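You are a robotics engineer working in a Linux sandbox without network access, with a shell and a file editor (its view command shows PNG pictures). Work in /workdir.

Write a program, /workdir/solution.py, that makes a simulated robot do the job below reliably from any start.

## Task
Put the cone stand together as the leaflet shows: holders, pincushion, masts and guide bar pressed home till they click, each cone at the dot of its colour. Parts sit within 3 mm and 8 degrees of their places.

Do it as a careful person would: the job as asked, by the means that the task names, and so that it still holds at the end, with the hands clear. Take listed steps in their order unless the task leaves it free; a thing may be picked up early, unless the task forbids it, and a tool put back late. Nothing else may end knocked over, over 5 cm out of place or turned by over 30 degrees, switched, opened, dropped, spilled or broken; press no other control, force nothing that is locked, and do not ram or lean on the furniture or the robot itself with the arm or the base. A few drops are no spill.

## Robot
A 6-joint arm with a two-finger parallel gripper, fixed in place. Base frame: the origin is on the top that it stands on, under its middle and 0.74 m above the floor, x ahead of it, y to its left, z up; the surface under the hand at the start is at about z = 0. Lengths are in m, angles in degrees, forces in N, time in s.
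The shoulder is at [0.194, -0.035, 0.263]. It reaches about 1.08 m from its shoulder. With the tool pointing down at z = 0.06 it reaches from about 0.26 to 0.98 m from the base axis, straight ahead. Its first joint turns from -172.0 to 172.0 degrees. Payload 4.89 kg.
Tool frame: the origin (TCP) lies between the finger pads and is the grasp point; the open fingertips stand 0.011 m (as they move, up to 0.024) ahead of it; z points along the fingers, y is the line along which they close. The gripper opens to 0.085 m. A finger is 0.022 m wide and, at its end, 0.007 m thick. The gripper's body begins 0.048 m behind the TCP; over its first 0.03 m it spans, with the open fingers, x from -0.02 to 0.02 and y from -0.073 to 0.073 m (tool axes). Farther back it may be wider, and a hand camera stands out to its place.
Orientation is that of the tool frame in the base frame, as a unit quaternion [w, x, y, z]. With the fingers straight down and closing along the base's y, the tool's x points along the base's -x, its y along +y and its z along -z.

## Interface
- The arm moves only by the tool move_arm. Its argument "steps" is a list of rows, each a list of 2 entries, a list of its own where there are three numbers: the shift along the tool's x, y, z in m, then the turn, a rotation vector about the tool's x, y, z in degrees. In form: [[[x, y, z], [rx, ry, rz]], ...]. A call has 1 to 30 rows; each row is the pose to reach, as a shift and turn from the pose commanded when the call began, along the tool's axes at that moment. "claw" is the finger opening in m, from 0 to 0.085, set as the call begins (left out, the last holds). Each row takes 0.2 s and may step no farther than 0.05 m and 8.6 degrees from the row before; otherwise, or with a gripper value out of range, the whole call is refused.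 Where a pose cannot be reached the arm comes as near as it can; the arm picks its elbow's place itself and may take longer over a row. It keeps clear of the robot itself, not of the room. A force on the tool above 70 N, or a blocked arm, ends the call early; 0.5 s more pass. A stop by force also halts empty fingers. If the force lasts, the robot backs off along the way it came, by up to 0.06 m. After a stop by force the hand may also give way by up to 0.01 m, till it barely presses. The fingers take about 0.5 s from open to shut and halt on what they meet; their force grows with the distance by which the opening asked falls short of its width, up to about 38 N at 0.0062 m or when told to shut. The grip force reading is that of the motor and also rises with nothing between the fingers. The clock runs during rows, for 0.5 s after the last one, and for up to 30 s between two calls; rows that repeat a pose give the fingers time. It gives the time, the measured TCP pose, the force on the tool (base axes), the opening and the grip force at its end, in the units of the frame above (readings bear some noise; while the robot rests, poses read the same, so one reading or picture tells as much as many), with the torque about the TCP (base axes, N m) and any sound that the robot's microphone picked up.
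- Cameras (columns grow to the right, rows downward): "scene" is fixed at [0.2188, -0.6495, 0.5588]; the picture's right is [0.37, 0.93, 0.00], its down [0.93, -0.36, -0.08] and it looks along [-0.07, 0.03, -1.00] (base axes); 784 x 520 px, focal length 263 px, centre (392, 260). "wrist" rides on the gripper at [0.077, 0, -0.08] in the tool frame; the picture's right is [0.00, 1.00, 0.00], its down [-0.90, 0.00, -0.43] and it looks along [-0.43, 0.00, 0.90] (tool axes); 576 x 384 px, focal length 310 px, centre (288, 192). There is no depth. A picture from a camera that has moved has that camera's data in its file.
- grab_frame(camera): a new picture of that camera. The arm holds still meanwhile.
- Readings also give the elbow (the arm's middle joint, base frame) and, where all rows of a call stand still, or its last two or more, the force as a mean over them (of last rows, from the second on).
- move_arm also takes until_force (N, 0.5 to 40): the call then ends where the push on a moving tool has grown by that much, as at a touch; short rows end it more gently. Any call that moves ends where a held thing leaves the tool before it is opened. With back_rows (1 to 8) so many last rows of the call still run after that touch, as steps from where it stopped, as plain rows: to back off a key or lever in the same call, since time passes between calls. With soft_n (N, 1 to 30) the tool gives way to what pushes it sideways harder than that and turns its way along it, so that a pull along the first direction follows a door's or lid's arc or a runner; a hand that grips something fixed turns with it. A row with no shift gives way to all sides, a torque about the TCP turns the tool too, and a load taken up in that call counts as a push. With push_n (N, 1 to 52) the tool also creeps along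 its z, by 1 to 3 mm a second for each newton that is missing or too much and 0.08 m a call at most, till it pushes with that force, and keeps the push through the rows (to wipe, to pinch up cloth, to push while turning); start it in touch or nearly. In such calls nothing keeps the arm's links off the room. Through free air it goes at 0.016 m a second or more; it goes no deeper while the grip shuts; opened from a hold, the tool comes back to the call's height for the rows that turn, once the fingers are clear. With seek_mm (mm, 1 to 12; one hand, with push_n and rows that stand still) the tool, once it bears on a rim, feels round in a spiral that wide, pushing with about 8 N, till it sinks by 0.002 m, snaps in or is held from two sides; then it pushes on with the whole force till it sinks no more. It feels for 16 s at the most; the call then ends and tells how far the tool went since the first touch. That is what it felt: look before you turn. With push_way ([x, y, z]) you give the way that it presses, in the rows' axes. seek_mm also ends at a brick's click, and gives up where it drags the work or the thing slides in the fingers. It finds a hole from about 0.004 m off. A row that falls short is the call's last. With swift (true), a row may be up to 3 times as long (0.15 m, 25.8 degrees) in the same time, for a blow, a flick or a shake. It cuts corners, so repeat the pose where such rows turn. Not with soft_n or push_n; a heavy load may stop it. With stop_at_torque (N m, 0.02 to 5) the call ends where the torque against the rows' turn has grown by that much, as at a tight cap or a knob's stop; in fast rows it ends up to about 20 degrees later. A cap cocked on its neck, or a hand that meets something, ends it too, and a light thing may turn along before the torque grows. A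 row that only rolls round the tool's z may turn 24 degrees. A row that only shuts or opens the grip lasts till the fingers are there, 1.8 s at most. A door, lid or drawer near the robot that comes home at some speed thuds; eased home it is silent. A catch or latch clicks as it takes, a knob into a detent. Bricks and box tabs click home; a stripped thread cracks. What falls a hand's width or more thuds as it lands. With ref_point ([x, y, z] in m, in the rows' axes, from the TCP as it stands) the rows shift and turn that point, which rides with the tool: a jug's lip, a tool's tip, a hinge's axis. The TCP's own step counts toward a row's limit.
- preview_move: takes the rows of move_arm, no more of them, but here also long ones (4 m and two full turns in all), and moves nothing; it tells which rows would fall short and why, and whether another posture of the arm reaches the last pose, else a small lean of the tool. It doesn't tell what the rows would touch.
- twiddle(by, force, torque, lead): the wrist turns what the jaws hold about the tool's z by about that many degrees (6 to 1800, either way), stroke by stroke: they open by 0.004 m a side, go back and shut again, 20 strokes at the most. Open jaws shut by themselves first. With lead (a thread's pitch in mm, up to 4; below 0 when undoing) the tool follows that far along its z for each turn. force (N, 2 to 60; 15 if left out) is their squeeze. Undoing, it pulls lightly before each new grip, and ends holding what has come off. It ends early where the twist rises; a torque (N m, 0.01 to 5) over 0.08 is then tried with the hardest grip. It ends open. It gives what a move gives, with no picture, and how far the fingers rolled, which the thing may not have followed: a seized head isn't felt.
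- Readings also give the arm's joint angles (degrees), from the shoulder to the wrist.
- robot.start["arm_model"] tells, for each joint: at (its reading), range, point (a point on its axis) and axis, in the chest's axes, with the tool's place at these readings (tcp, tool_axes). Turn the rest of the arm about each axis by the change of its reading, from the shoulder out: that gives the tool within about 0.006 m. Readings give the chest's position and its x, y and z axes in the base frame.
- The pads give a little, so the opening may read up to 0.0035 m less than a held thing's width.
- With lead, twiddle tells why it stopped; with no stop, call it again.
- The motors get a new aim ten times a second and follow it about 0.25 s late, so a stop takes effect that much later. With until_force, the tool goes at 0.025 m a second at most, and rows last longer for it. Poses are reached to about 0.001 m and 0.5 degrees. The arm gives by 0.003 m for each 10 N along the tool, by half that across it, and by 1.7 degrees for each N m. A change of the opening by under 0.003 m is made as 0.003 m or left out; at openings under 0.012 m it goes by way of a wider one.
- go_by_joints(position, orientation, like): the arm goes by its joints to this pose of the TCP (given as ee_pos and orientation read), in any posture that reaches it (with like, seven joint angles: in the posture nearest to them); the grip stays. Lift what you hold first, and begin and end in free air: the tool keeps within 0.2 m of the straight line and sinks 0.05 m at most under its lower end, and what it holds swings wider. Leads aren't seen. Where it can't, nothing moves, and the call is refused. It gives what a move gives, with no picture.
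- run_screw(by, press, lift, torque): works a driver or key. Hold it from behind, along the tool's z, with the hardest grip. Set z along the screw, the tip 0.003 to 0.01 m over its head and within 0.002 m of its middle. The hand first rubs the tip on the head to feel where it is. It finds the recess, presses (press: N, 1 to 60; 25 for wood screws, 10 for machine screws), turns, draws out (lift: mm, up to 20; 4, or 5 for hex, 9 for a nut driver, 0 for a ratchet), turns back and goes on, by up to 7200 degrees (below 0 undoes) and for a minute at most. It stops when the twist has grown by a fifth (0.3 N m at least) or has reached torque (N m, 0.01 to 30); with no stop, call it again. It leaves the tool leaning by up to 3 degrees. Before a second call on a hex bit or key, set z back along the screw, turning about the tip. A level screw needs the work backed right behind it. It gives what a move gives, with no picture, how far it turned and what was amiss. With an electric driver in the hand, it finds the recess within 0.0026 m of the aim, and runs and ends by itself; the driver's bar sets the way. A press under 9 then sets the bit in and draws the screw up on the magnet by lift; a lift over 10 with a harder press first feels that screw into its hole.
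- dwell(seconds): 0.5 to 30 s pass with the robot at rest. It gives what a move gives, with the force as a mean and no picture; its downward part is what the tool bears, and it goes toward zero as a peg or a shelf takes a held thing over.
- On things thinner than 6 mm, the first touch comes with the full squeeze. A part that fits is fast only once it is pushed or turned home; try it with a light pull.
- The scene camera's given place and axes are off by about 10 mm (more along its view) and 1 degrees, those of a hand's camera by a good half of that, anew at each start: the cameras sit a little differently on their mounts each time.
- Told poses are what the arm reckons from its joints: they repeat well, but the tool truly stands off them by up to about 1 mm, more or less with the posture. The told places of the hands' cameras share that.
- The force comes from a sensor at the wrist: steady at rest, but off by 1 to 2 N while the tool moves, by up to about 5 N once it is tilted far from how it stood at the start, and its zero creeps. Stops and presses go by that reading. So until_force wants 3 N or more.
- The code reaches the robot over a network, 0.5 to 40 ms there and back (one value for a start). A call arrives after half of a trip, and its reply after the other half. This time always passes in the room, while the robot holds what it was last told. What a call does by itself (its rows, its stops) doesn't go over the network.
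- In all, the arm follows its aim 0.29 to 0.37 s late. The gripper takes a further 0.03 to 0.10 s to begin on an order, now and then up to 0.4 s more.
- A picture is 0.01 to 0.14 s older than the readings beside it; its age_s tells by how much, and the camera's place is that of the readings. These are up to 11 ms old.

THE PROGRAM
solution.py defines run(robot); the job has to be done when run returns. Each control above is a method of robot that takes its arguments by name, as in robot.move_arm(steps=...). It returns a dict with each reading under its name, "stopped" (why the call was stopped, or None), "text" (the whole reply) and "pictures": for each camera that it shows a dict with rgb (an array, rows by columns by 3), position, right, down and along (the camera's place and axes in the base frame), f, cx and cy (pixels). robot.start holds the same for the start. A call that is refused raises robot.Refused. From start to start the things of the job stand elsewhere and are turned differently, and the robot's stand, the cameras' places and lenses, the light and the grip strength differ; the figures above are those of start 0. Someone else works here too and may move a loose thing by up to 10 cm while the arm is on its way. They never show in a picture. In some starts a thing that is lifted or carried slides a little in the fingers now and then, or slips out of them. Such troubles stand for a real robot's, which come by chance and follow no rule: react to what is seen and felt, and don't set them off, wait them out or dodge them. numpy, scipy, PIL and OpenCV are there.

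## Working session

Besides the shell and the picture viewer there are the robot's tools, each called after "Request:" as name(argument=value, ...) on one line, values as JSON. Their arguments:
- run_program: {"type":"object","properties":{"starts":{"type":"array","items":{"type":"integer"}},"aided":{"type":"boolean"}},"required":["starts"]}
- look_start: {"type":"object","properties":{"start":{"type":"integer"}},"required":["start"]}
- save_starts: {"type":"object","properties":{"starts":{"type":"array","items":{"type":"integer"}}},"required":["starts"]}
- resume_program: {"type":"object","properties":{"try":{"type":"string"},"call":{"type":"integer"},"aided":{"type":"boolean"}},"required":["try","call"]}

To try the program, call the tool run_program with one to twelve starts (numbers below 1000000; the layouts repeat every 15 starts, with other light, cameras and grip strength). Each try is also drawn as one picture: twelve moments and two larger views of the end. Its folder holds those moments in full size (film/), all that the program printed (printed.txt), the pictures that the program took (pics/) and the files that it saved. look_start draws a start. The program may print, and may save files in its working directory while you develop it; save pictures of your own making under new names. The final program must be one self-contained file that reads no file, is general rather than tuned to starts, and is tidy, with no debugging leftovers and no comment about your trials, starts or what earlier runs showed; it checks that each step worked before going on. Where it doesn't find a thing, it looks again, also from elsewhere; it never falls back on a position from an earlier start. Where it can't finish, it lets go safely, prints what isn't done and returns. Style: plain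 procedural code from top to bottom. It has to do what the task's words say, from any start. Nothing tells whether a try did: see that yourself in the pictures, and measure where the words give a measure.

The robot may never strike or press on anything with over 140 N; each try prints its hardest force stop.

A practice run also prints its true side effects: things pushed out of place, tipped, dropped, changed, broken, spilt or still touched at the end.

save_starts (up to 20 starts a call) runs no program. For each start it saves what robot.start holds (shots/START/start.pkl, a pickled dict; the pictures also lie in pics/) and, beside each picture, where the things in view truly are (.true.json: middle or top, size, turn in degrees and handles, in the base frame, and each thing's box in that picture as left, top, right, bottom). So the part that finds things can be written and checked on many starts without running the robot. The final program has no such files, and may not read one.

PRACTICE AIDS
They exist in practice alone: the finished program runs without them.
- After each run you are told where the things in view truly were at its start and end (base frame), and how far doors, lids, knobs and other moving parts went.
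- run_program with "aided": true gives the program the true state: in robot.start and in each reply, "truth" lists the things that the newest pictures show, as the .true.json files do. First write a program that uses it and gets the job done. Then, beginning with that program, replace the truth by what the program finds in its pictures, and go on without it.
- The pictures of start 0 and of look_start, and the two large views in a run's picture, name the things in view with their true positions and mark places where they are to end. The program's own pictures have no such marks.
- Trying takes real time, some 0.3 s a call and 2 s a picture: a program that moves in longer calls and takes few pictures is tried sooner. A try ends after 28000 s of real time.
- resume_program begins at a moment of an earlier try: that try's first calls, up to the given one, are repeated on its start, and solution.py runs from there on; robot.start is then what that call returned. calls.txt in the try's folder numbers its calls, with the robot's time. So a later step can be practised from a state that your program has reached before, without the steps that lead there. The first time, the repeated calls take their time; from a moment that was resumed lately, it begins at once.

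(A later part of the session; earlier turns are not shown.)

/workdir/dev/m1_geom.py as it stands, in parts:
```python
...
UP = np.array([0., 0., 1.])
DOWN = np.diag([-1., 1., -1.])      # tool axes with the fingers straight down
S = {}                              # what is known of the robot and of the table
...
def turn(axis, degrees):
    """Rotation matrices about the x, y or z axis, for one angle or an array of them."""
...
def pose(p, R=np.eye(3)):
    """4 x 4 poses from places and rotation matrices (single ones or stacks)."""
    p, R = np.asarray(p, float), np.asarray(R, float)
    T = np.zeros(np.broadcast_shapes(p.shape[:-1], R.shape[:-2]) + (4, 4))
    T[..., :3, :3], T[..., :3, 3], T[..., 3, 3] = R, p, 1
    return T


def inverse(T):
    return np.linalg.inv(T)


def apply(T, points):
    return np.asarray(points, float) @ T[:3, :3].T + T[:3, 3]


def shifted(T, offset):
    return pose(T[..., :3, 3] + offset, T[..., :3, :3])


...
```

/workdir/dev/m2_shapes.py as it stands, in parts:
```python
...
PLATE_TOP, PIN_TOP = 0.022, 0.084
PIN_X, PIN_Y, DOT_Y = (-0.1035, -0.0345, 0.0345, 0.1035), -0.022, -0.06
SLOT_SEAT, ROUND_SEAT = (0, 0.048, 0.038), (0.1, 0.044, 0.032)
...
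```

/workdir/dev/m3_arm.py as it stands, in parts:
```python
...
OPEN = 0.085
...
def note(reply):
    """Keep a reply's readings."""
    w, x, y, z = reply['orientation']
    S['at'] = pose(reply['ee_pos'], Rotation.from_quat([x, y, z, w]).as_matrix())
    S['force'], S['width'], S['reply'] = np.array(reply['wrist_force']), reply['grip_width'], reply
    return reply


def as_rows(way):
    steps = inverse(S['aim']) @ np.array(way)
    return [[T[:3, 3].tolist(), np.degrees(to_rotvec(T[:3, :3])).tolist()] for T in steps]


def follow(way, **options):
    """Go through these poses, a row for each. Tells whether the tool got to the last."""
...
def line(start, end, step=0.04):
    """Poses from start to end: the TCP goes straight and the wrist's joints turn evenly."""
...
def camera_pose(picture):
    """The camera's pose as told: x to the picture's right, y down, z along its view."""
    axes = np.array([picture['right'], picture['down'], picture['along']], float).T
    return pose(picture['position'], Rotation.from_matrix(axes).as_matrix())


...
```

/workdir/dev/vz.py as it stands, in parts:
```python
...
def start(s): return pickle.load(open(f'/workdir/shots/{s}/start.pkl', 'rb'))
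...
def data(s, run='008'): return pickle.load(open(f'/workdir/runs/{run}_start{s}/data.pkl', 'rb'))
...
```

```bash
cd /workdir; cat dev/m3_arm.py; cat dev/e4.py
```

```text
# ---------------------------------------------------------------- the arm and the room it needs

SHOULDER = np.array([0.06, 0, 0.263])
UPPER_ARM, FOREARM, SIDE_STEP, WRIST_LINK, HAND_LENGTH = 0.425, 0.392, 0.134, 0.1, 0.242
JOINT_RANGE = np.array([[-165, 165], [-90, 108], [12, 160], [-60, 268], [14, 166], [-171, 171]])
OPEN = 0.085


def joints(T):
    """Joint angles for tool poses, in the posture that the arm starts in; NaN where out of reach."""
    w = T[..., :3, 3] - HAND_LENGTH * T[..., :3, 2] - SHOULDER
    with np.errstate(invalid='ignore'):
        out = np.sqrt(w[..., 0] ** 2 + w[..., 1] ** 2 - SIDE_STEP ** 2)
        pan = np.arctan2(w[..., 1], w[..., 0]) - np.arctan2(SIDE_STEP, out)
        M = turn('z', -np.degrees(pan)) @ T[..., :3, :3] @ DOWN
        pitch = np.arctan2(M[..., 0, 2], M[..., 2, 2])
        x, z = out - WRIST_LINK * np.cos(pitch), w[..., 2] + WRIST_LINK * np.sin(pitch)
        elbow = np.arccos((x * x + z * z - UPPER_ARM ** 2 - FOREARM ** 2) / (2 * UPPER_ARM * FOREARM))
        lift = np.arctan2(x, z) - np.arctan2(FOREARM * np.sin(elbow), UPPER_ARM + FOREARM * np.cos(elbow))
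        return np.degrees(np.stack([pan, lift, elbow, lift + elbow - pitch, np.arccos(np.clip(-M[..., 1, 2], -1, 1)),
                                    -np.arctan2(M[..., 1, 0], M[..., 1, 1])], -1))


def tool_axes(q):
    pitch = q[..., 1] + q[..., 2] - q[..., 3]
    return turn('z', q[..., 0]) @ turn('y', pitch) @ turn('x', 90 - q[..., 4]) @ turn('z', -q[..., 5]) @ DOWN


def in_reach(T):
    q = joints(T)
    return ((q > JOINT_RANGE[:, 0]) & (q < JOINT_RANGE[:, 1])).all(-1)


def fingertip(opening):
    """How far the fingertips stand ahead of the TCP at this opening."""
    return np.sqrt(0.0571 ** 2 - (opening / 2 - 0.005) ** 2) - 0.0327


def hand_balls(opening):
    """Balls (x, y, z, radius) in the tool frame that fill the fingers, the gripper and its camera."""
    tip, y = fingertip(opening), opening / 2
    half = [(x, y + 0.0035, tip - 0.0035 - back, 0.0035) for x in (-0.0075, 0, 0.0075) for back in np.linspace(0, 0.03, 6)]
    half += [(x, y + out, tip, 0) for x in (-0.011, 0.011) for out in (0, 0.007)]
    half += [(x, y + 0.004 + r, tip - back, r) for x in (-0.005, 0.005) for back, r in ((0.014, 0.005), (0.024, 0.007), (0.036, 0.009))]
    for share in (0, 0.33, 0.67, 1):
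        half += [(x, (y + 0.014) * (1 - share) + 0.06 * share, (tip - 0.048) * (1 - share) - 0.058 * share, 0.012) for x in (-0.008, 0.008)]
    half += [(0, side, -0.068, 0.021) for side in (0.012, 0.034, 0.054)]
    balls = half + [(x, -y, z, r) for x, y, z, r in half]
    balls += [(0, 0, z, 0.042) for z in (-0.112, -0.14, -0.17, -0.2, -0.23, -0.26)]
    lens = S['mount'][:3, 3]
    balls += [(lens[0] + 0.006, 0, lens[2] - 0.015, 0.027), (0.055, 0, -0.11, 0.015), (-0.04, 0, -0.108, 0.029)]
    return np.array(balls)


def arm_balls(T):
    """Middles and radii of balls along the wrist and the forearm, for a stack of tool poses."""
    q = joints(T)
    plane = turn('z', q[:, 0])
    side = plane[:, :, 1]
    link = (plane @ turn('y', q[:, 1] + q[:, 2] - q[:, 3]))[:, :, 0]
    elbow = SHOULDER + UPPER_ARM * (plane @ turn('y', q[:, 1]))[:, :, 2] + 0.007 * side
    second = T[:, :3, 3] - HAND_LENGTH * T[:, :3, 2] - WRIST_LINK * link
    first = second - 0.127 * side
    middles = [second + link * s for s in (-0.02, 0.02, 0.06)] + [first + side * s for s in (-0.02, 0.02, 0.06, 0.095)]
    middles += [first + (elbow - first) * s for s in np.linspace(0.1, 1, 10)]
    return np.stack(middles, 1), np.full(len(middles), 0.049)


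def room_for(T, middles, radii, things):
    """The least gap between a stack of ball sets and the table or these things."""
    gap = (middles[..., 2] - radii).min(1)
    for thing in things:
        gap = np.minimum(gap, (distance_to(thing, middles) - radii).min(1))
    return gap


def clearance(T, opening, skip=(), load=None):
    """The least gap that hand, arm and a load (points in the tool frame) keep at each pose; -1 if out of reach."""
    T = T.reshape(-1, 4, 4)
    gap = np.full(len(T), -1.)
    good = in_reach(T)
    T = T[good]
    balls = hand_balls(opening)
    if load is not None:
        balls = np.vstack([balls, np.c_[load, np.zeros(len(load))]])
    middles, radii = arm_balls(T)
    middles = np.concatenate([balls[:, :3] @ T[:, :3, :3].transpose(0, 2, 1) + T[:, None, :3, 3], middles], 1)
    things = [t for t in S['things'] if t['T'] is not None and not any(t is s for s in skip)]
    gap[good] = room_for(T, middles, np.r_[balls[:, 3], radii], things)
    return gap


# ---------------------------------------------------------------- moving

def note(reply):
    """Keep a reply's readings."""
    w, x, y, z = reply['orientation']
    S['at'] = pose(reply['ee_pos'], Rotation.from_quat([x, y, z, w]).as_matrix())
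    S['force'], S['width'], S['reply'] = np.array(reply['wrist_force']), reply['grip_width'], reply
    return reply


def as_rows(way):
    steps = inverse(S['aim']) @ np.array(way)
    return [[T[:3, 3].tolist(), np.degrees(to_rotvec(T[:3, :3])).tolist()] for T in steps]


def follow(way, **options):
    """Go through these poses, a row for each. Tells whether the tool got to the last."""
    if 'claw' in options:
        S['opening'] = options['claw']
    for k in range(0, len(way), 30):
        part = way[k:k + 30]
        reply = note(S['robot'].move_arm(steps=as_rows(part), **options))
        if reply['stopped'] or np.linalg.norm(S['at'][:3, 3] - part[-1][:3, 3]) > 0.006 or 'out of reach' in reply['text']:
            print(reply['text'])
            S['aim'] = S['at']
            return False
        S['aim'] = part[-1]
    return True


def line(start, end, step=0.04):
    """Poses from start to end: the TCP goes straight and the wrist's joints turn evenly."""
    q0, q1 = joints(start), joints(end)
    if not np.isfinite([q0, q1]).all():
        return np.array([end])
    share = np.linspace(0, 1, 41)[:, None]
    axes = tool_axes(q0 + (q1 - q0) * share)
    fastest = np.degrees(np.linalg.norm(to_rotvec(axes[:-1].transpose(0, 2, 1) @ axes[1:]), axis=1)).max()
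    rows = int(max(np.linalg.norm(end[:3, 3] - start[:3, 3]) / step, fastest * 40 / 8)) + 1
    share = np.arange(1, rows + 1)[:, None] / rows
    return pose(start[:3, 3] + (end[:3, 3] - start[:3, 3]) * share, tool_axes(q0 + (q1 - q0) * share))


def load_points():
    held = S['held']
    return None if held is None else apply(held['grip'], skin(held['shape'], 0.012))


def routes(start, end):
    """Ways from start to end as lists of corners, the shortest first."""
    yield [end]
    mid = (start[:3, 3] + end[:3, 3]) / 2 - SHOULDER
    outward = unit([mid[0], mid[1], 0])
    for height in (0.15, 0.2, 0.26, 0.32, 0.38):
        a, b = (shifted(T, UP * max(height - T[2, 3], 0)) for T in (start, end))
        yield [a, b, end]
        for reach in (0.55, 0.42, 0.68):
            via = pose(SHOULDER * [1, 1, 0] + outward * reach + UP * height, tool_axes((joints(start) + joints(end)) / 2))
            yield [via, end]
            yield [a, via, b, end]
            yield [a, via, end]
            yield [via, b, end]


def travel(end, opening=None):
    """Go to a pose through free air."""
    start = S['aim']
    width = max(S['width'], opening or 0)
    skip, load = [S['held']], load_points()
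    ends = clearance(np.array([start, end]), width, skip, load)
    for margin in (0.025, 0.012, 0.004):
        for corners in routes(start, end):
            legs = list(zip([start] + corners, corners))
            fine = np.concatenate([line(a, b, 0.015) for a, b in legs])
            away = [np.linalg.norm(fine[:, :3, 3] - T[:3, 3], axis=1) for T in (start, end)]
            needed = np.minimum(margin, np.minimum(ends[0] - 0.002 + away[0] / 5, ends[1] - 0.002 + away[1] / 5))
            if not in_reach(fine[away[0] > 0.03]).all() or (clearance(fine, width, skip, load) < needed).any():
                continue
            way = np.concatenate([line(a, b) for a, b in legs if not np.allclose(a, b)] or [[end]])
            if follow(way, **({} if opening is None else {'claw': opening})):
                return
            raise Trouble('the arm was stopped on its way')
    raise Trouble('there is no free way')


def camera_pose(picture):
    """The camera's pose as told: x to the picture's right, y down, z along its view."""
    axes = np.array([picture['right'], picture['down'], picture['along']], float).T
    return pose(picture['position'], Rotation.from_matrix(axes).as_matrix())


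def view_pose(target, azimuth, elevation, distance):
    """Tool poses from which the hand's camera looks at the target, along this azimuth and this far down."""
    slant = angle(S['mount'][:3, 2], UP)
    R = turn('z', azimuth) @ turn('y', np.asarray(elevation) + slant - 90) @ DOWN
    offset = S['mount'][:3, 3] + S['mount'][:3, 2] * np.asarray(distance)[..., None]
    return pose(target - (R @ offset[..., None])[..., 0], R)


import pickle, json
def truth_things(truth):
    out = []
    for t in truth:
        n, c = t['name'], np.array(t['centre']); R = turn('z', t['yaw'])
        if 'vinyl' in n or 'record' in n: continue
        if 'leaflet' in n:
            out.append(dict(name='leaflet', shape='leaflet', T=pose(c, R @ turn('x', 54)))); continue
        if not any(k in n for k in SHAPES): print('other', t); continue
        shape = 'cone' if 'overlock' in n else 'base' if 'base' in n else [k for k in SHAPES if k in n and k != 'cone'][0]
        z0 = t['foot_top_z'][0] if t['tilt'] == 0 else 0
        if 'mast' in shape and 'board' not in shape or 'bar' in shape: z0 = 0.019
        out.append(dict(name=n, shape=shape, T=pose([c[0], c[1], z0], R), c=c))
    return out

def snap(tag):
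    r = S['robot'].grab_frame(camera='wrist')
    S['log'].append(dict(tag=tag, pic=r['pictures']['wrist'], at=S['at'], aim=S['aim'], width=S['width'], truth=r.get('truth')))
    for t in r.get('truth') or []:
        if t['name'] != 'cone holder': S['things'] = [u for u in S['things'] if u['name'] != t['name']] + truth_things([t]); S['truth'] = [u for u in S['truth'] if u['name'] != t['name']] + [t]
        if not any(u['name'] == t['name'] and np.linalg.norm(np.array(u['centre']) - t['centre']) < 0.005 for u in S['truth']):
            S['truth'].append(t); S['things'] += truth_things([t])

def best_view(target, azs, els, dists, last=None):
    G = np.array(list(itertools.product(azs, els, dists)), float)
    T = view_pose(target, G[:, 0], G[:, 1], G[:, 2])
    ok = clearance(T, OPEN) > 0.02
    return T[np.argmax(ok)] if ok.any() else None

def run(robot):
    note(robot.start)
    S.update(robot=robot, aim=S['at'], held=None, opening=OPEN, log=[], truth=list(robot.start['truth']))
    S['mount'] = inverse(S['at']) @ camera_pose(robot.start['pictures']['wrist'])
    S['things'] = [dict(name='robot stand', shape='robot stand', T=np.eye(4))] + truth_things(S['truth'])
    base = [t for t in S['things'] if t['shape'] == 'base'][0]
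    a0 = -55 if base['c'][1] < 0 else 50
    follow(line(S['aim'], pose([*S['aim'][:2, 3], 0.37], S['aim'][:3, :3])))
    for reach, back, offs in ((0.72, 0, (-36, -12, 12, 36)), (0.34, 180, (45, 15, -15, -35))):
        for o in offs:
            a = a0 + o
            T = best_view(SHOULDER * [1, 1, 0] + reach * turn('z', a)[:, 0], [a + back + d for d in (0, 20, -20)], [75, 70, 64], [0.48])
            if T is None: print('no survey view', a, reach); continue
            try: travel(T); snap('survey')
            except Trouble as e: print(e)
    yaw = heading(base['T'][:3, 0])
    for az, el, d in ((90, 64, 0.24), (0, 80, 0.3), (-90, 64, 0.24), (180, 55, 0.3), (90, 45, 0.26), (-90, 85, 0.24)):
        T = best_view(apply(base['T'], [0, 0, 0.02]), [yaw + az + k for k in (0, 15, -15, 30, -30)], [el, 64], [d, d + 0.04])
        if T is None: print('no base view', az); continue
        try: travel(T); snap('base')
        except Trouble as e: print(e)
    for t in list(S['things']):
        if t['shape'] in ('robot stand', 'base', 'leaflet') or 'board' in t['shape']: continue
        if t['shape'] == 'cone' and t['T'][2, 3] > 0.005 and 'green' not in t['name']: continue
        a = heading(t['c'] - SHOULDER)
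        for az in ((0, 90) if np.hypot(*(t['c'] - SHOULDER)[:2]) > 0.4 else (180, 110)):
            T = best_view(t['c'], [a + az + k for k in (0, 20, -20, 40, -40, 180)], [64, 55, 75, 45], [0.21, 0.25, 0.3])
            if T is None: print('no view', t['name']); continue
            try: travel(T); snap(t['name'])
            except Trouble as e: print(t['name'], e)
    pickle.dump(dict(log=S['log'], truth=S['truth'], mount=S['mount'], scene=robot.start['pictures']['scene']), open('data.pkl', 'wb'))
```

View /workdir/start0/pics/000_scene.png

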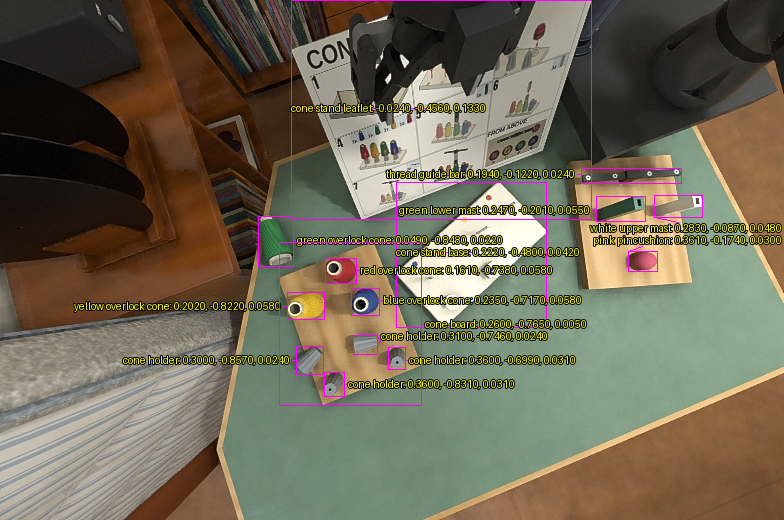

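```bash
cd /workdir; cat dev/vz.py dev/ba.py dev/meas.py dev/label.py dev/mont.py dev/crops.py; ls runs; python3 -c "
import pickle
d=pickle.load(open('runs/008_start0/data.pkl','rb'))
for t in d['truth']: print(t)
print([l['tag'] for l in d['log']])
print(d['log'][0]['pic'].keys())
"
```

```text
import numpy as np, cv2, pickle, json
def cam_of(p): return np.array(p['position'], float), np.array([p['right'], p['down'], p['along']], float), p['f'], p['cx'], p['cy']
def proj(p, X):
    o, R, f, cx, cy = cam_of(p); c = (np.asarray(X, float) - o) @ R.T
    return c[..., :2] / c[..., 2:] * f + [cx, cy]
def back(p, uv, z):
    o, R, f, cx, cy = cam_of(p); d = np.array([(uv[0] - cx) / f, (uv[1] - cy) / f, 1]) @ R
    return o + d * (z - o[2]) / d[2]
def ortho(p, z, x0, x1, y0, y1, res):
    X, Y = np.meshgrid(np.arange(x0, x1, res), np.arange(y1, y0, -res))
    uv = proj(p, np.dstack([X, Y, np.full_like(X, z)])).astype(np.float32) - .5
    return cv2.remap(p['rgb'], uv[..., 0], uv[..., 1], cv2.INTER_CUBIC)
def start(s): return pickle.load(open(f'/workdir/shots/{s}/start.pkl', 'rb'))
def save(n, im): cv2.imwrite(f'/workdir/tmp/{n}.png', np.ascontiguousarray(im[..., ::-1]))
def tile(ims, cols):
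    h = max(i.shape[0] for i in ims); w = max(i.shape[1] for i in ims)
    W = np.zeros((h * ((len(ims) + cols - 1) // cols), w * cols, 3), np.uint8)
    for k, i in enumerate(ims): W[k // cols * h:k // cols * h + i.shape[0], k % cols * w:k % cols * w + i.shape[1]] = i
    return W
import glob
def data(s, run='008'): return pickle.load(open(f'/workdir/runs/{run}_start{s}/data.pkl', 'rb'))
STARTS = [0, 1, 3, 6, 7, 12, 13, 14]
from vz import *
exec(open('m1_geom.py').read()); exec(open('m2_shapes.py').read()); exec(open('m3_arm.py').read())
def P(C, X, k1=0, fs=1, f=309.7):
    c = apply(inverse(C), X); n = c[..., :2] / c[..., 2:]
    return n * (1 + k1 * (n ** 2).sum(-1, keepdims=True)) * f * fs + [287.5, 191.5]
def dot_centre(rgb, uv, r):
    x0, y0 = int(uv[0]) - r, int(uv[1]) - r
    if x0 < 0 or y0 < 0 or x0 + 2 * r >= 576 or y0 + 2 * r >= 384: return None
    p = rgb[y0:y0 + 2 * r + 1, x0:x0 + 2 * r + 1].astype(np.float32)
    ch = (p.max(2) - p.min(2)) / (p.max(2) + 1)
    m = ((ch > 0.27) & (p.max(2) > 50)).astype(np.uint8)
    n, lab, st, ce = cv2.connectedComponentsWithStats(m)
    best = None
    for i in range(1, n):
        x, y, w, h, a = st[i]
        if a > 12 and x > 2 and y > 2 and x + w < 2 * r - 1 and y + h < 2 * r - 1 and a > 0.6 * w * h and (best is None or a > st[best, 4]): best = i
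    if best is None: return None
    core = (lab == best).astype(np.uint8); reg = cv2.dilate(core, np.ones((5, 5))) > 0; ring = (cv2.dilate(core, np.ones((7, 7))) > 0) & ~reg
    w = np.median(p[ring], 0); c = np.median(p[cv2.erode(core, np.ones((3, 3))) > 0], 0)
    if w.min() < 70: return None
    a = np.clip((p - w) @ (c - w) / ((c - w) @ (c - w)), 0, 1); a = np.clip((a - .2) / .6, 0, 1) * reg
    Y, X = np.mgrid[:2 * r + 1, :2 * r + 1]
    return np.array([(a * X).sum() / a.sum() + x0, (a * Y).sum() / a.sum() + y0, np.sqrt(a.sum() / np.pi)])
def calib(s, mode=0, verbose=True, run='008'):
    d = data(s, run); t = [t for t in d['truth'] if 'base' in t['name']][0]
    B = pose([*t['centre'][:2], 0], turn('z', t['yaw']))
    D = np.array([[x, -0.061, 0.018] for x in (-0.102, -0.034, 0.034, 0.102)])
    obs = []
    for l in d['log']:
        if l['tag'] not in ('base', 'survey'): continue
        C = camera_pose(l['pic'])
        for i in range(4):
            X = apply(B, D[i]); z = apply(inverse(C), X)[2]
            m = dot_centre(l['pic']['rgb'], P(C, X), int(310 * 0.02 / z) + 4)
            if m is not None: obs.append((C, i, m[:2], m[2] * z / 309.7, l['tag']))
    def res(x):
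        Bx = nudged(B, [x[6], x[7], x[8], 0, 0, x[9]]); Dx = D * [1 + x[10], 1, 1]
        return np.concatenate([P(nudged(C, x[:6]), apply(Bx, Dx[i]), x[11] * (mode > 0), 1 + x[12] * (mode > 1)) - m for C, i, m, _, _ in obs] + [x[11:] * 1e-3])
    r = least_squares(res, np.zeros(13), loss='soft_l1', f_scale=0.4, x_scale=0.01); x = r.x
    if verbose: print(s, len(obs), 'rms %.2f' % np.sqrt(np.mean(r.fun ** 2)), 'cam mm', np.round(x[:3] * 1000, 1), 'deg', np.round(np.degrees(x[3:6]), 2), 'base', np.round(x[6:9] * 1000, 1), np.round(np.degrees(x[9]), 2), 'pitch %.2f' % (68 * (1 + x[10])), 'k1 %.4f df %.4f' % tuple(x[11:]), 'r %.2f' % (1000 * np.median([o[3] for o in obs])))
    return d, x, nudged(B, [x[6], 0, 0, 0, 0, x[9]]), nudged(B, [x[6], x[7], x[8], 0, 0, x[9]])
if __name__ == '__main__':
    for mode in (0, 2):
        for s in STARTS: calib(s, mode)
from ba import *
def views(s, run='008'):
    d, x, _, B = calib(s, 0, False, run)
    B = nudged(B, [0, -0.001, 0, 0, 0, 0]); B[2, 3] = 0
    return d, [(nudged(camera_pose(l['pic']), x[:6]), l['pic']['rgb'], l['tag']) for l in d['log']], B
def rect(C, rgb, T, x0, x1, y0, y1, res):
    X, Y = np.meshgrid(np.arange(x0, x1, res), np.arange(y1, y0, -res))
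    uv = P(C, apply(T, np.dstack([X, Y, 0 * X]))).astype(np.float32)
    return cv2.remap(rgb, uv[..., 0], uv[..., 1], cv2.INTER_CUBIC)
def dark_centre(C, rgb, X, r):
    u = P(C, X); x0, y0 = int(u[0]) - r, int(u[1]) - r
    if x0 < 0 or y0 < 0 or x0 + 2 * r >= 576 or y0 + 2 * r >= 384: return None
    g = rgb[y0:y0 + 2 * r + 1, x0:x0 + 2 * r + 1].astype(np.float32).mean(2)
    m = (g < 0.62 * np.percentile(g, 80)).astype(np.uint8)
    n, lab, st, ce = cv2.connectedComponentsWithStats(m)
    c = [i for i in range(1, n) if st[i, 4] > 15 and st[i, 0] > 0 and st[i, 1] > 0 and st[i, 0] + st[i, 2] < 2 * r and st[i, 1] + st[i, 3] < 2 * r]
    if not c: return None
    i = min(c, key=lambda i: np.linalg.norm(ce[i] - r)); return ce[i] + [x0, y0]
if __name__ == '__main__':
    for s in STARTS:
        d, V, B = views(s); out = []
        for X0 in ([0, 0.05, 0.038], [0.104, 0.048, 0.034]):
            ob = [(C, dark_centre(C, rgb, apply(B, X0), 22)) for C, rgb, tag in V if tag == 'base']; ob = [o for o in ob if o[1] is not None]
            r = least_squares(lambda X: np.concatenate([P(C, apply(B, X)) - m for C, m in ob]), X0, loss='soft_l1', f_scale=0.4, x_scale=0.01)
            out += [len(ob), np.round(r.x * 1000, 1), np.round(np.sqrt(np.mean(r.fun ** 2)), 2)]
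        print(s, *out)
    d, V, B = views(7); V = [v for v in V if v[2] == 'base']
    ims = [rect(C, rgb, nudged(B, [0, 0, z, 0, 0, 0]), -0.15, 0.15, -0.08, 0.08, 0.0004) for (C, rgb, _), z in ((V[0], 0.022), (V[5], 0.022), (V[0], 0.083), (V[2], 0.083))]
    for im in ims: im[::25, ::5] = (255, 0, 0); im[::5, ::25] = (255, 0, 0); im[200, ::2] = 0; im[::2, 375] = 0
    save('a', tile(ims, 2))
from meas import *
import ba
def tthings(truth, B):
    out = []
    for t in truth:
        n, c = t['name'], np.array(t['centre']); R = turn('z', t['yaw'])
        if 'vinyl' in n or 'record' in n or not any(k in n for k in SHAPES): continue
        if 'leaflet' in n: out.append(dict(name=n, shape='leaflet', T=pose(c, R @ turn('x', 54)), c=c, up=True)); continue
        shape = 'cone' if 'overlock' in n else 'base' if 'base' in n else [k for k in SHAPES if k in n and k != 'cone'][0]
        z0 = t['foot_top_z'][0] + (0.013 if shape in ('lower mast', 'upper mast', 'guide bar') else 0.01 if shape == 'pincushion' else 0)
        out.append(dict(name=n, shape=shape, T=B if shape == 'base' else pose([c[0], c[1], z0], R), c=c, up=t['tilt'] == 0, tilt=t['tilt']))
    return out
def hull(C, X):
    c = apply(inverse(C), X)
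    if c[:, 2].min() < 0.02: return None
    return cv2.convexHull(np.round(P(C, X)).astype(np.int32))
NAMES = ['?', 'mat', 'wood', 'grey', 'red', 'yellow', 'green', 'blue', 'pink', 'dark green', 'white', 'black', 'wmast', 'pwood']
def labels(d, V, B):
    T = tthings(d['truth'], B); out = []
    if not any(t['shape'] == 'cone board' for t in T): pass
    for (C, rgb, tag), l in zip(V, d['log']):
        L = np.zeros((384, 576), np.uint8)
        def paint(X, name, grow=5):
            h = hull(C, X)
            if h is None: return
            cv2.fillConvexPoly(L, h, NAMES.index(name)); cv2.polylines(L, [h], True, 0, grow)
        Y, X = np.mgrid[:384, :576]; ray = np.dstack([(X - 287.5) / 309.7, (Y - 191.5) / 309.7, np.ones_like(X)]) @ C[:3, :3].T
        G = C[:3, 3] - ray * (C[2, 3] / ray[..., 2:])
        if B[1, 3] > 0: gx, gy = 0.55 - G[..., 1], G[..., 0] - 0.95
        else: gx, gy = G[..., 0], G[..., 1]
        L[(gx > 0.13) & (gx < 0.5) & (gy > -0.92) & (gy < -0.1) & (ray[..., 2] < 0)] = 1
        for t in sorted(T, key=lambda t: (t['shape'] not in ('base', 'cone board', 'mast board'), -np.linalg.norm(t['c'] - C[:3, 3]))):
            if not t['up']:
                ball = unit(np.random.randn(200, 3))
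                paint(t['c'] + ball * (0.056 if t['shape'] == 'cone' else 0.03), '?')
                if t['shape'] != 'pincushion': paint(t['c'] + ball * (0.018 if t['shape'] == 'cone' else 0.012), 'grey' if t['shape'] == 'holder' else t['name'].split()[0], 1)
                continue
            for so in sorted(SHAPES[t['shape']], key=lambda so: corners(so)[:, 2].max()):
                col = so[3] or '?'
                if col == 'thread': col = t['name'].split()[0]
                if t['shape'] == 'upper mast' and col == 'white': col = 'wmast'
                if t['shape'] == 'pincushion' and col == 'wood': col = 'pwood'
                if t['shape'] in ('leaflet', 'cone') and col == 'white' or (col == 'black' and t['shape'] != 'guide bar') or (t['shape'] == 'guide bar' and col == 'white'): col = '?'
                paint(apply(t['T'], corners(so)), col, 3 if t['shape'] in ('guide bar', 'upper mast', 'lower mast', 'pincushion') else 5)
            if t['shape'] == 'base':
                for so in SHAPES['base marks']: paint(apply(t['T'], corners(so)), '?')
        h = hull(C, corners(SHAPES['robot stand'][0]))
        if h is not None: cv2.fillConvexPoly(L, h, 0); cv2.polylines(L, [h], True, 0, 9)
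        L[215:, :195] = 0; L[215:, 375:] = 0
        out.append(L)
    return out
if __name__ == '__main__':
    D = {}
    for s in STARTS:
        d, V, B = views(s)
        have = [t['name'] for t in d['truth']]
        if 'cone board' not in have: d['truth'].append(dict(name='cone board', centre=[0.26, -0.765, 0.005] if B[1, 3] < 0 else [0.185, 0.29, 0.005], yaw=90 if B[1, 3] < 0 else 0, tilt=0, foot_top_z=[0, 0]))
        Ls = labels(d, V, B); px = {}
        for (C, rgb, tag), L in zip(V, Ls):
            im = cv2.GaussianBlur(rgb.astype(np.float32), (0, 0), 0.8)
            for k, n in enumerate(NAMES):
                if k and (L == k).any(): px.setdefault(n, []).append(im[L == k][::(1 if k > 2 and k != 10 else 23)])
        D[s] = {n: np.vstack(v) for n, v in px.items()}
        print(s, {n: np.median(v, 0).astype(int).tolist() for n, v in D[s].items() if n in ('mat', 'white', 'grey', 'wood')})
    pickle.dump(D, open('/workdir/tmp/px.pkl', 'wb'))
    cols = dict(zip(NAMES[1:], [(0, 160, 160), (230, 140, 30), (120, 120, 255), (255, 0, 0), (220, 220, 0), (0, 255, 0), (0, 0, 255), (255, 100, 200), (0, 110, 0), (255, 255, 255), (130, 0, 130), (170, 170, 170), (140, 70, 20)]))
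    ims = []
    for mode in range(2):
        im = np.zeros((800, 800, 3), np.uint8); im[400] = im[:, 400] = 50
        for rep in range(6):
          for s in STARTS:
            m = np.median(np.log(D[s]['mat'] + 4), 0)
            for n, v in D[s].items():
                v = np.log(v[np.random.randint(len(v), size=50)] + 4) - m
                a, b, l = v[:, 0] - v[:, 1], v[:, 2] - v[:, 1], v.mean(1)
                x, y = (400 + a * 330, 400 - b * 330) if mode == 0 else (300 + a * 500, 300 - l * 250)
                for xx, yy in zip(x, y): cv2.circle(im, (int(xx), int(yy)), 1, cols[n], -1)
        ims.append(im)
    save('a', tile(ims, 2))
import sys
from PIL import Image
out, sc, cols = sys.argv[1], float(sys.argv[2]), int(sys.argv[3]); fs = sys.argv[4:]
ims = [Image.open(f).convert('RGB') for f in fs]
ims = [i.resize((int(i.width*sc), int(i.height*sc)), Image.LANCZOS) for i in ims]
w = max(i.width for i in ims); h = max(i.height for i in ims)
W = Image.new('RGB', (w*cols, h*((len(ims)+cols-1)//cols)))
for k, i in enumerate(ims): W.paste(i, (k % cols*w, k//cols*h))
W.save(out)
from meas import *
def crop(C, rgb, X, half, size=380):
    u = P(C, X); z = apply(inverse(C), X)[2]; k = size / (2 * half * 309.7 / z)
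    M = np.array([[k, 0, size / 2 - k * u[0]], [0, k, size / 2 - k * u[1]]])
    return cv2.warpAffine(rgb, M, (size, size), flags=cv2.INTER_CUBIC)
if __name__ == '__main__':
    ims = []
    for s, name, half in ((13, 'yellow', 0.06), (14, 'blue', 0.06), (6, 'pink', 0.03), (7, 'pink', 0.03), (14, 'pink', 0.03), (12, 'pink', 0.03)):
        d, V, B = views(s); t = [t for t in d['truth'] if name in t['name']][0]
        ims += [crop(C, rgb, np.array(t['centre']), half) for C, rgb, tag in V if name in tag][:2]
    save('a', tile(ims, 4))
002_start1
003_start0
004_start0
005_start1
006_start1
007_start0
007_start1
007_start14
008_start0
008_start1
008_start12
008_start13
008_start14
008_start3
008_start6
008_start7
{'name': 'cone holder', 'centre': [0.36, -0.831, 0.031], 'size': [0.034, 0.034, 0.044], 'yaw': -180.0, 'tilt': 0, 'foot_top_z': [0.009, 0.053]}
{'name': 'cone holder', 'centre': [0.36, -0.699, 0.031], 'size': [0.034, 0.034, 0.044], 'yaw': 180.0, 'tilt': 0, 'foot_top_z': [0.009, 0.053]}
{'name': 'cone holder', 'centre': [0.3, -0.857, 0.024], 'size': [0.034, 0.034, 0.044], 'yaw': 61.0, 'tilt': 98, 'foot_top_z': [0.001, 0.046]}
{'name': 'cone holder', 'centre': [0.31, -0.746, 0.024], 'size': [0.034, 0.034, 0.044], 'yaw': 80.0, 'tilt': 99, 'foot_top_z': [0.004, 0.044]}
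{'name': 'cone board', 'centre': [0.26, -0.765, 0.005], 'size': [0.21, 0.27, 0.009], 'yaw': 90.0, 'tilt': 0, 'foot_top_z': [0.0, 0.009]}
{'name': 'vinyl record', 'centre': [-0.112, -1.14, 0.168], 'size': [0.3, 0.295, 0.002], 'yaw': -180.0, 'tilt': 89, 'foot_top_z': [0.018, 0.318]}
{'name': 'cone stand leaflet', 'centre': [-0.024, -0.456, 0.133], 'size': [0.42, 0.193, 0.265], 'yaw': 90.0, 'tilt': 0, 'foot_top_z': [0.0, 0.265]}
{'name': 'cone stand base', 'centre': [0.222, -0.48, 0.042], 'size': [0.29, 0.145, 0.084], 'yaw': -69.0, 'tilt': 0, 'foot_top_z': [0.0, 0.084]}
{'name': 'red overlock cone', 'centre': [0.161, -0.738, 0.058], 'size': [0.052, 0.052, 0.098], 'yaw': 78.0, 'tilt': 0, 'foot_top_z': [0.009, 0.107]}
{'name': 'yellow overlock cone', 'centre': [0.202, -0.822, 0.058], 'size': [0.052, 0.052, 0.098], 'yaw': 157.0, 'tilt': 0, 'foot_top_z': [0.009, 0.107]}
{'name': 'green overlock cone', 'centre': [0.049, -0.848, 0.022], 'size': [0.052, 0.052, 0.098], 'yaw': 93.0, 'tilt': 96, 'foot_top_z': [-0.013, 0.056]}
{'name': 'blue overlock cone', 'centre': [0.235, -0.717, 0.058], 'size': [0.052, 0.052, 0.098], 'yaw': 180.0, 'tilt': 0, 'foot_top_z': [0.009, 0.107]}
{'name': 'green lower mast', 'centre': [0.247, -0.201, 0.055], 'size': [0.024, 0.018, 0.098], 'yaw': 163.0, 'tilt': 0, 'foot_top_z': [0.006, 0.104]}
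{'name': 'white upper mast', 'centre': [0.283, -0.087, 0.048], 'size': [0.021, 0.015, 0.083], 'yaw': 163.0, 'tilt': 0, 'foot_top_z': [0.006, 0.089]}
{'name': 'thread guide bar', 'centre': [0.194, -0.122, 0.024], 'size': [0.2, 0.018, 0.035], 'yaw': 73.0, 'tilt': 0, 'foot_top_z': [0.006, 0.041]}
{'name': 'pink pincushion', 'centre': [0.361, -0.174, 0.03], 'size': [0.038, 0.038, 0.041], 'yaw': 163.0, 'tilt': 0, 'foot_top_z': [0.009, 0.05]}
{'name': 'mast board', 'centre': [0.28, -0.149, 0.01], 'size': [0.21, 0.27, 0.019], 'yaw': 73.0, 'tilt': 0, 'foot_top_z': [0.0, 0.019]}
['survey', 'survey', 'survey', 'survey', 'survey', 'survey', 'survey', 'survey', 'base', 'base', 'base', 'base', 'base', 'base', 'cone holder', 'cone holder', 'cone holder', 'cone holder', 'cone holder', 'cone holder', 'cone holder', 'cone holder', 'green overlock cone', 'green overlock cone', 'green lower mast', 'green lower mast', 'white upper mast', 'white upper mast', 'pink pincushion', 'pink pincushion']
dict_keys(['position', 'right', 'down', 'along', 'f', 'cx', 'cy', 'age_s', 'rgb'])
```

```bash
cd /workdir; cat > dev/e5.py <<'EOF'


def say(tag, r=None):
    r = r or S['reply']
    extra = [l for l in r['text'].split('\n') if not any(l.startswith(k) for k in ('time_s', 'ee_pos', 'orientation', 'wrist_', 'grip_w', 'grasp_f', 'joint a', 'elbow', 'chest', 'truth'))]
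    print(tag, 't', r['time_s'], np.round(r['ee_pos'], 4).tolist(), 'F', np.round(r['wrist_force'], 1).tolist(), 'M', np.round(r['wrist_torque'], 2).tolist(), 'w', r['grip_width'], r['stopped'], extra)

def raw(way, **o):
    r = note(S['robot'].move_arm(steps=as_rows(way), **o))
    S['aim'] = S['at'] if r['stopped'] or 'push_n' in o or 'soft_n' in o else way[-1]
    return r

def shot():
    S['robot'].grab_frame(camera='wrist')

def run(robot):
    note(robot.start)
    S.update(robot=robot, aim=S['at'], held=None, opening=OPEN, things=[])
    S['mount'] = inverse(S['at']) @ camera_pose(robot.start['pictures']['wrist'])
    tr = robot.start['truth']
    b = [t for t in tr if 'base' in t['name']][0]
    B = pose([*b['centre'][:2], 0], turn('z', b['yaw']))
    def go(T, claw=None):
        a = shifted(S['aim'], UP * (0.3 - S['aim'][2, 3])); c = shifted(T, UP * (0.3 - T[2, 3]))
        follow(np.concatenate([line(S['aim'], a), line(a, c), line(c, T)]), **({} if claw is None else dict(claw=claw)))
    def pick(c, z, yaw, claw=0.05):
        T = pose([c[0], c[1], z], turn('z', yaw) @ DOWN)
        go(T, claw); raw([T] * 3, claw=0); say('grip')
    def down(d, **o):
        n = int(abs(d) / 0.01) + 1
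        return raw([shifted(S['aim'], -UP * d * (k + 1) / n) for k in range(n)], **o)
    def let_go():
        raw([S['aim']] * 3, claw=S['width'] + 0.012); say('open'); down(-0.08); shot()
    yaw = b['yaw']
    hs = [t for t in tr if t['name'] == 'cone holder' and t['tilt'] == 0]
    for k, (h, off) in enumerate(zip(hs, (0, 0.003))):
        pick(h['centre'], 0.009 + 0.034, yaw)
        go(pose(apply(B, [PIN_X[k] + off, PIN_Y, PIN_TOP + 0.034 + 0.01]), turn('z', yaw) @ DOWN)); say('above'); shot()
        down(0.08, until_force=5); say('lower')
        if k == 0: print(S['reply']['text'][:900]); print([k for k in S['reply']])
        robot.dwell(seconds=0.5); raw([S['aim']] * 2); say('still')
        if S['at'][2, 3] > 0.1:
            raw([S['aim']] * 3, push_n=8, seek_mm=5); say('seek'); print(S['reply']['text'][:900])
            down(0.07, until_force=5); say('lower')
        for f in (10, 20, 30, 45):
            raw([S['aim']] * 4, push_n=f); say('push %d' % f)
        let_go()
    p = [t for t in tr if 'pincushion' in t['name']][0]
    pick(p['centre'], 0.019 + 0.02, yaw, 0.06)
    go(pose(apply(B, np.add(ROUND_SEAT, [0, 0, 0.02 + 0.02])), turn('z', yaw) @ DOWN)); say('above'); shot()
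    down(0.025, until_force=5); say('lower')
    for f in (10, 20, 30, 45):
        raw([S['aim']] * 4, push_n=f); say('push %d' % f)
    let_go()
    p = [t for t in tr if 'red' in t['name']][0]
    pick(p['centre'], 0.009 + 0.075, yaw, 0.07)
    go(pose(apply(B, [PIN_X[0], PIN_Y, PIN_TOP + 0.075 + 0.01]), turn('z', yaw) @ DOWN)); say('above'); shot()
    down(0.08, until_force=4); say('lower')
    let_go()
    z = SLOT_SEAT[2]
    for name, hgt, zg in (('lower mast', 0.085, 0.07), ('upper mast', 0.07, 0.055), ('guide bar', 0, 0.017)):
        p = [t for t in tr if name in t['name']][0]
        y0 = p['yaw'] - (180 if p['yaw'] > 90 else 0)
        if 'bar' in name: y0 = p['yaw'] - 180
        pick(p['centre'], 0.019 + zg, y0, 0.04)
        go(pose(apply(B, [0, 0.048, z + zg + 0.02]), turn('z', yaw) @ DOWN)); say('above %.4f' % (z + zg)); shot()
        down(0.025, until_force=5); say('lower')
        if S['at'][2, 3] > z + zg + 0.009:
            raw([S['aim']] * 3, push_n=8, seek_mm=5); say('seek')
        for f in (10, 20, 30, 45):
            raw([S['aim']] * 4, push_n=f); say('push %d' % f)
        let_go(); z += hgt
    robot.grab_frame(camera='scene')
EOF
cat dev/m1_geom.py dev/m2_shapes.py dev/m3_arm.py dev/e5.py > solution.py
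```

```text
(no output)
```

Request:
run_program(starts=[0], aided=true)

```text
start 0: the program crashed; ended at 0 s after 1 calls; force stops 0; side effects: none; picture: runs/009_start0/film.png
truly, at the start (base frame, m): cone stand base middle [0.222, -0.48, 0.042], turned -69.0 degrees; red overlock cone middle [0.161, -0.738, 0.058], turned 78.0 degrees; yellow overlock cone middle [0.202, -0.822, 0.058], turned 157.0 degrees; green overlock cone middle [0.049, -0.848, 0.022], turned 93.0 degrees; blue overlock cone middle [0.235, -0.717, 0.058], turned 180.0 degrees; cone holder middle [0.36, -0.831, 0.031], turned -180.0 degrees; cone holder middle [0.36, -0.699, 0.031], turned 180.0 degrees; cone holder middle [0.3, -0.857, 0.024], turned 61.0 degrees; cone holder middle [0.31, -0.746, 0.024], turned 80.0 degrees; green lower mast middle [0.247, -0.201, 0.055], turned 163.0 degrees; white upper mast middle [0.283, -0.087, 0.048], turned 163.0 degrees; thread guide bar middle [0.194, -0.122, 0.024], turned 73.0 degrees; pink pincushion middle [0.361, -0.174, 0.03], turned 163.0 degrees; cone stand leaflet middle [-0.024, -0.456, 0.133], turned 90.0 degrees; cone board middle [0.26, -0.765, 0.005], turned 90.0 degrees
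truly, at the end (base frame, m): cone stand base middle [0.222, -0.48, 0.042], turned -69.0 degrees; red overlock cone middle [0.161, -0.738, 0.058], turned 78.0 degrees; yellow overlock cone middle [0.202, -0.822, 0.058], turned 157.0 degrees; green overlock cone middle [0.049, -0.848, 0.022], turned 93.0 degrees; blue overlock cone middle [0.235, -0.717, 0.058], turned 180.0 degrees; cone holder middle [0.36, -0.831, 0.031], turned -180.0 degrees; cone holder middle [0.36, -0.699, 0.031], turned 180.0 degrees; cone holder middle [0.3, -0.857, 0.024], turned 61.0 degrees; cone holder middle [0.31, -0.746, 0.024], turned 80.0 degrees; green lower mast middle [0.247, -0.201, 0.055], turned 163.0 degrees; white upper mast middle [0.283, -0.087, 0.048], turned 163.0 degrees; thread guide bar middle [0.194, -0.122, 0.024], turned 73.0 degrees; pink pincushion middle [0.361, -0.174, 0.03], turned 163.0 degrees; cone stand leaflet middle [-0.024, -0.456, 0.133], turned 90.0 degrees; cone board middle [0.26, -0.765, 0.005], turned 90.0 degrees
Traceback (most recent call last):
  File "solution.py", line 395, in run
    pick(h['centre'], 0.009 + 0.034, yaw)
    ~~~~^^^^^^^^^^^^^^^^^^^^^^^^^^^^^^^^^
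  File "solution.py", line 386, in pick
    go(T, claw); raw([T] * 3, claw=0); say('grip')
    ~~^^^^^^^^^
  File "solution.py", line 383, in go
    follow(np.concatenate([line(S['aim'], a), line(a, c), line(c, T)]), **({} if claw is None else dict(claw=claw)))
    ~~~~~~^^^^^^^^^^^^^^^^^^^^^^^^^^^^^^^^^^^^^^^^^^^^^^^^^^^^^^^^^^^^^^^^^^^^^^^^^^^^^^^^^^^^^^^^^^^^^^^^^^^^^^^^^^
  File "solution.py", line 283, in follow
    reply = note(S['robot'].move_arm(steps=as_rows(part), **options))
                 ~~~~~~~~~~~~~~~~~~~^^^^^^^^^^^^^^^^^^^^^^^^^^^^^^^^
Refused: row 2 steps farther than a row can; nothing moved
```

```bash
cd /workdir; sed -i 's/(0.3 - S/(max(0.19, S["aim"][2, 3] if S["aim"][2, 3] < 0.28 else 0) - S/; s/(0.3 - T\[2, 3\])/max(0.19 - T[2, 3], 0.02)/' dev/e5.py; sed -i 's/    yaw = b\[.yaw.\]/    yaw = b["yaw"]; follow(line(S["aim"], shifted(S["aim"], [0.15, -0.05, 0])))/' dev/e5.py; cat dev/m1_geom.py dev/m2_shapes.py dev/m3_arm.py dev/e5.py > solution.py; grep -n "def go" -A3 solution.py
```

```text
381:    def go(T, claw=None):
382-        a = shifted(S['aim'], UP * (max(0.19, S["aim"][2, 3] if S["aim"][2, 3] < 0.28 else 0) - S['aim'][2, 3])); c = shifted(T, UP * max(0.19 - T[2, 3], 0.02))
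383-        follow(np.concatenate([line(S['aim'], a), line(a, c), line(c, T)]), **({} if claw is None else dict(claw=claw)))
384-    def pick(c, z, yaw, claw=0.05):
```

Request:
run_program(starts=[0], aided=true)

```text
start 0: the program crashed; ended at 119 s after 65 calls; force stops 0; side effects: none; picture: runs/010_start0/film.png
truly, at the start (base frame, m): cone stand base middle [0.222, -0.48, 0.042], turned -69.0 degrees; red overlock cone middle [0.161, -0.738, 0.058], turned 78.0 degrees; yellow overlock cone middle [0.202, -0.822, 0.058], turned 157.0 degrees; green overlock cone middle [0.049, -0.848, 0.022], turned 93.0 degrees; blue overlock cone middle [0.235, -0.717, 0.058], turned 180.0 degrees; cone holder middle [0.36, -0.831, 0.031], turned -180.0 degrees; cone holder middle [0.36, -0.699, 0.031], turned 180.0 degrees; cone holder middle [0.3, -0.857, 0.024], turned 61.0 degrees; cone holder middle [0.31, -0.746, 0.024], turned 80.0 degrees; green lower mast middle [0.247, -0.201, 0.055], turned 163.0 degrees; white upper mast middle [0.283, -0.087, 0.048], turned 163.0 degrees; thread guide bar middle [0.194, -0.122, 0.024], turned 73.0 degrees; pink pincushion middle [0.361, -0.174, 0.03], turned 163.0 degrees; cone stand leaflet middle [-0.024, -0.456, 0.133], turned 90.0 degrees; cone board middle [0.26, -0.765, 0.005], turned 90.0 degrees
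truly, at the end (base frame, m): cone stand base middle [0.222, -0.48, 0.042], turned -69.0 degrees; red overlock cone middle [0.165, -0.391, 0.071], turned 78.0 degrees; yellow overlock cone middle [0.202, -0.822, 0.058], turned 157.0 degrees; green overlock cone middle [0.049, -0.848, 0.022], turned 93.0 degrees; blue overlock cone middle [0.24, -0.715, 0.058], turned -178.0 degrees; cone holder middle [0.189, -0.456, 0.045], turned -180.0 degrees; cone holder middle [0.3, -0.857, 0.024], turned 61.0 degrees; cone holder middle [0.31, -0.746, 0.024], turned 80.0 degrees; green lower mast middle [0.267, -0.463, 0.074], turned 111.0 degrees; white upper mast middle [0.283, -0.087, 0.048], turned 163.0 degrees; thread guide bar middle [0.194, -0.122, 0.024], turned 73.0 degrees; pink pincushion middle [0.299, -0.559, 0.044], turned 164.0 degrees; mast board middle [0.28, -0.149, 0.01], turned 73.0 degrees
 tool got"]
push 10 t 106.8 [0.2675, -0.4637, 0.1079] F [-1.8, 3.0, 10.0] M [-0.05, -0.18, 0.01] w 0.018 None ['mean force: [-1.68, 2.81, 8.43]', "joints allow a turn about the tool's z of: [180.0, -160.0]"]
push 20 t 108.3 [0.2676, -0.4639, 0.1079] F [-2.2, 6.6, 20.7] M [0.17, -0.09, 0.0] w 0.018 None ['mean force: [-2.24, 5.86, 18.66]', "joints allow a turn about the tool's z of: [180.0, -160.0]"]
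push 30 t 109.8 [0.2673, -0.4636, 0.1068] F [-4.5, 8.1, 28.7] M [0.3, -0.05, 0.0] w 0.018 None ['mean force: [-3.82, 7.66, 27.3]', "joints allow a turn about the tool's z of: [180.0, -160.0]", 'heard: snap']
push 45 t 111.2 [0.2673, -0.4636, 0.1066] F [-3.6, 12.7, 44.3] M [0.29, -0.1, -0.01] w 0.018 None ['mean force: [-3.71, 12.09, 41.6]', "joints allow a turn about the tool's z of: [180.0, -160.0]"]
open t 113.5 [0.2673, -0.4636, 0.1066] F [-1.6, 1.2, -0.5] M [-0.15, -0.23, 0.01] w 0.03 None ['mean force: [-1.38, 1.05, -0.41]', "joints allow a turn about the tool's z of: [180.0, -160.0]"]
time_s: 119.2
ee_pos: [0.2838, -0.0867, 0.1363]
orientation: [-0.001, 0.15, 0.989, 0.0]
wrist_force: [-0.3, 2.0, -0.6]
wrist_torque: [-0.29, -0.04, 0.03]
grip_width: 0.0399
grasp_force: 0.0
joint angles: [-55.0, -26.5, 0.0, 159.0, 132.5, 90.1, -37.7]
elbow: [-0.0433, 0.1591, 0.6431]
out of reach, approached as far as the arm can: row 13 (row 13: the arm would meet the robot's body; short by 0.041 m and 0.0 degrees)
joints allow a turn about the tool's z of: [210.0, -130.0]
chest position: [0.0001, 0.0001, 0.2631]
chest axes: [[1.0, 0.0, 0.0], [0.0, 1.0, 0.0], [0.0, 0.0, 1.0]]
Traceback (most recent call last):
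  File "solution.py", line 423, in run
    pick(p['centre'], 0.019 + zg, y0, 0.04)
    ~~~~^^^^^^^^^^^^^^^^^^^^^^^^^^^^^^^^^^^
  File "solution.py", line 386, in pick
    go(T, claw); raw([T] * 3, claw=0); say('grip')
                 ~~~^^^^^^^^^^^^^^^^^
  File "solution.py", line 367, in raw
    r = note(S['robot'].move_arm(steps=as_rows(way), **o))
             ~~~~~~~~~~~~~~~~~~~^^^^^^^^^^^^^^^^^^^^^^^^^
Refused: row 1 steps farther than a row can; nothing moved
```

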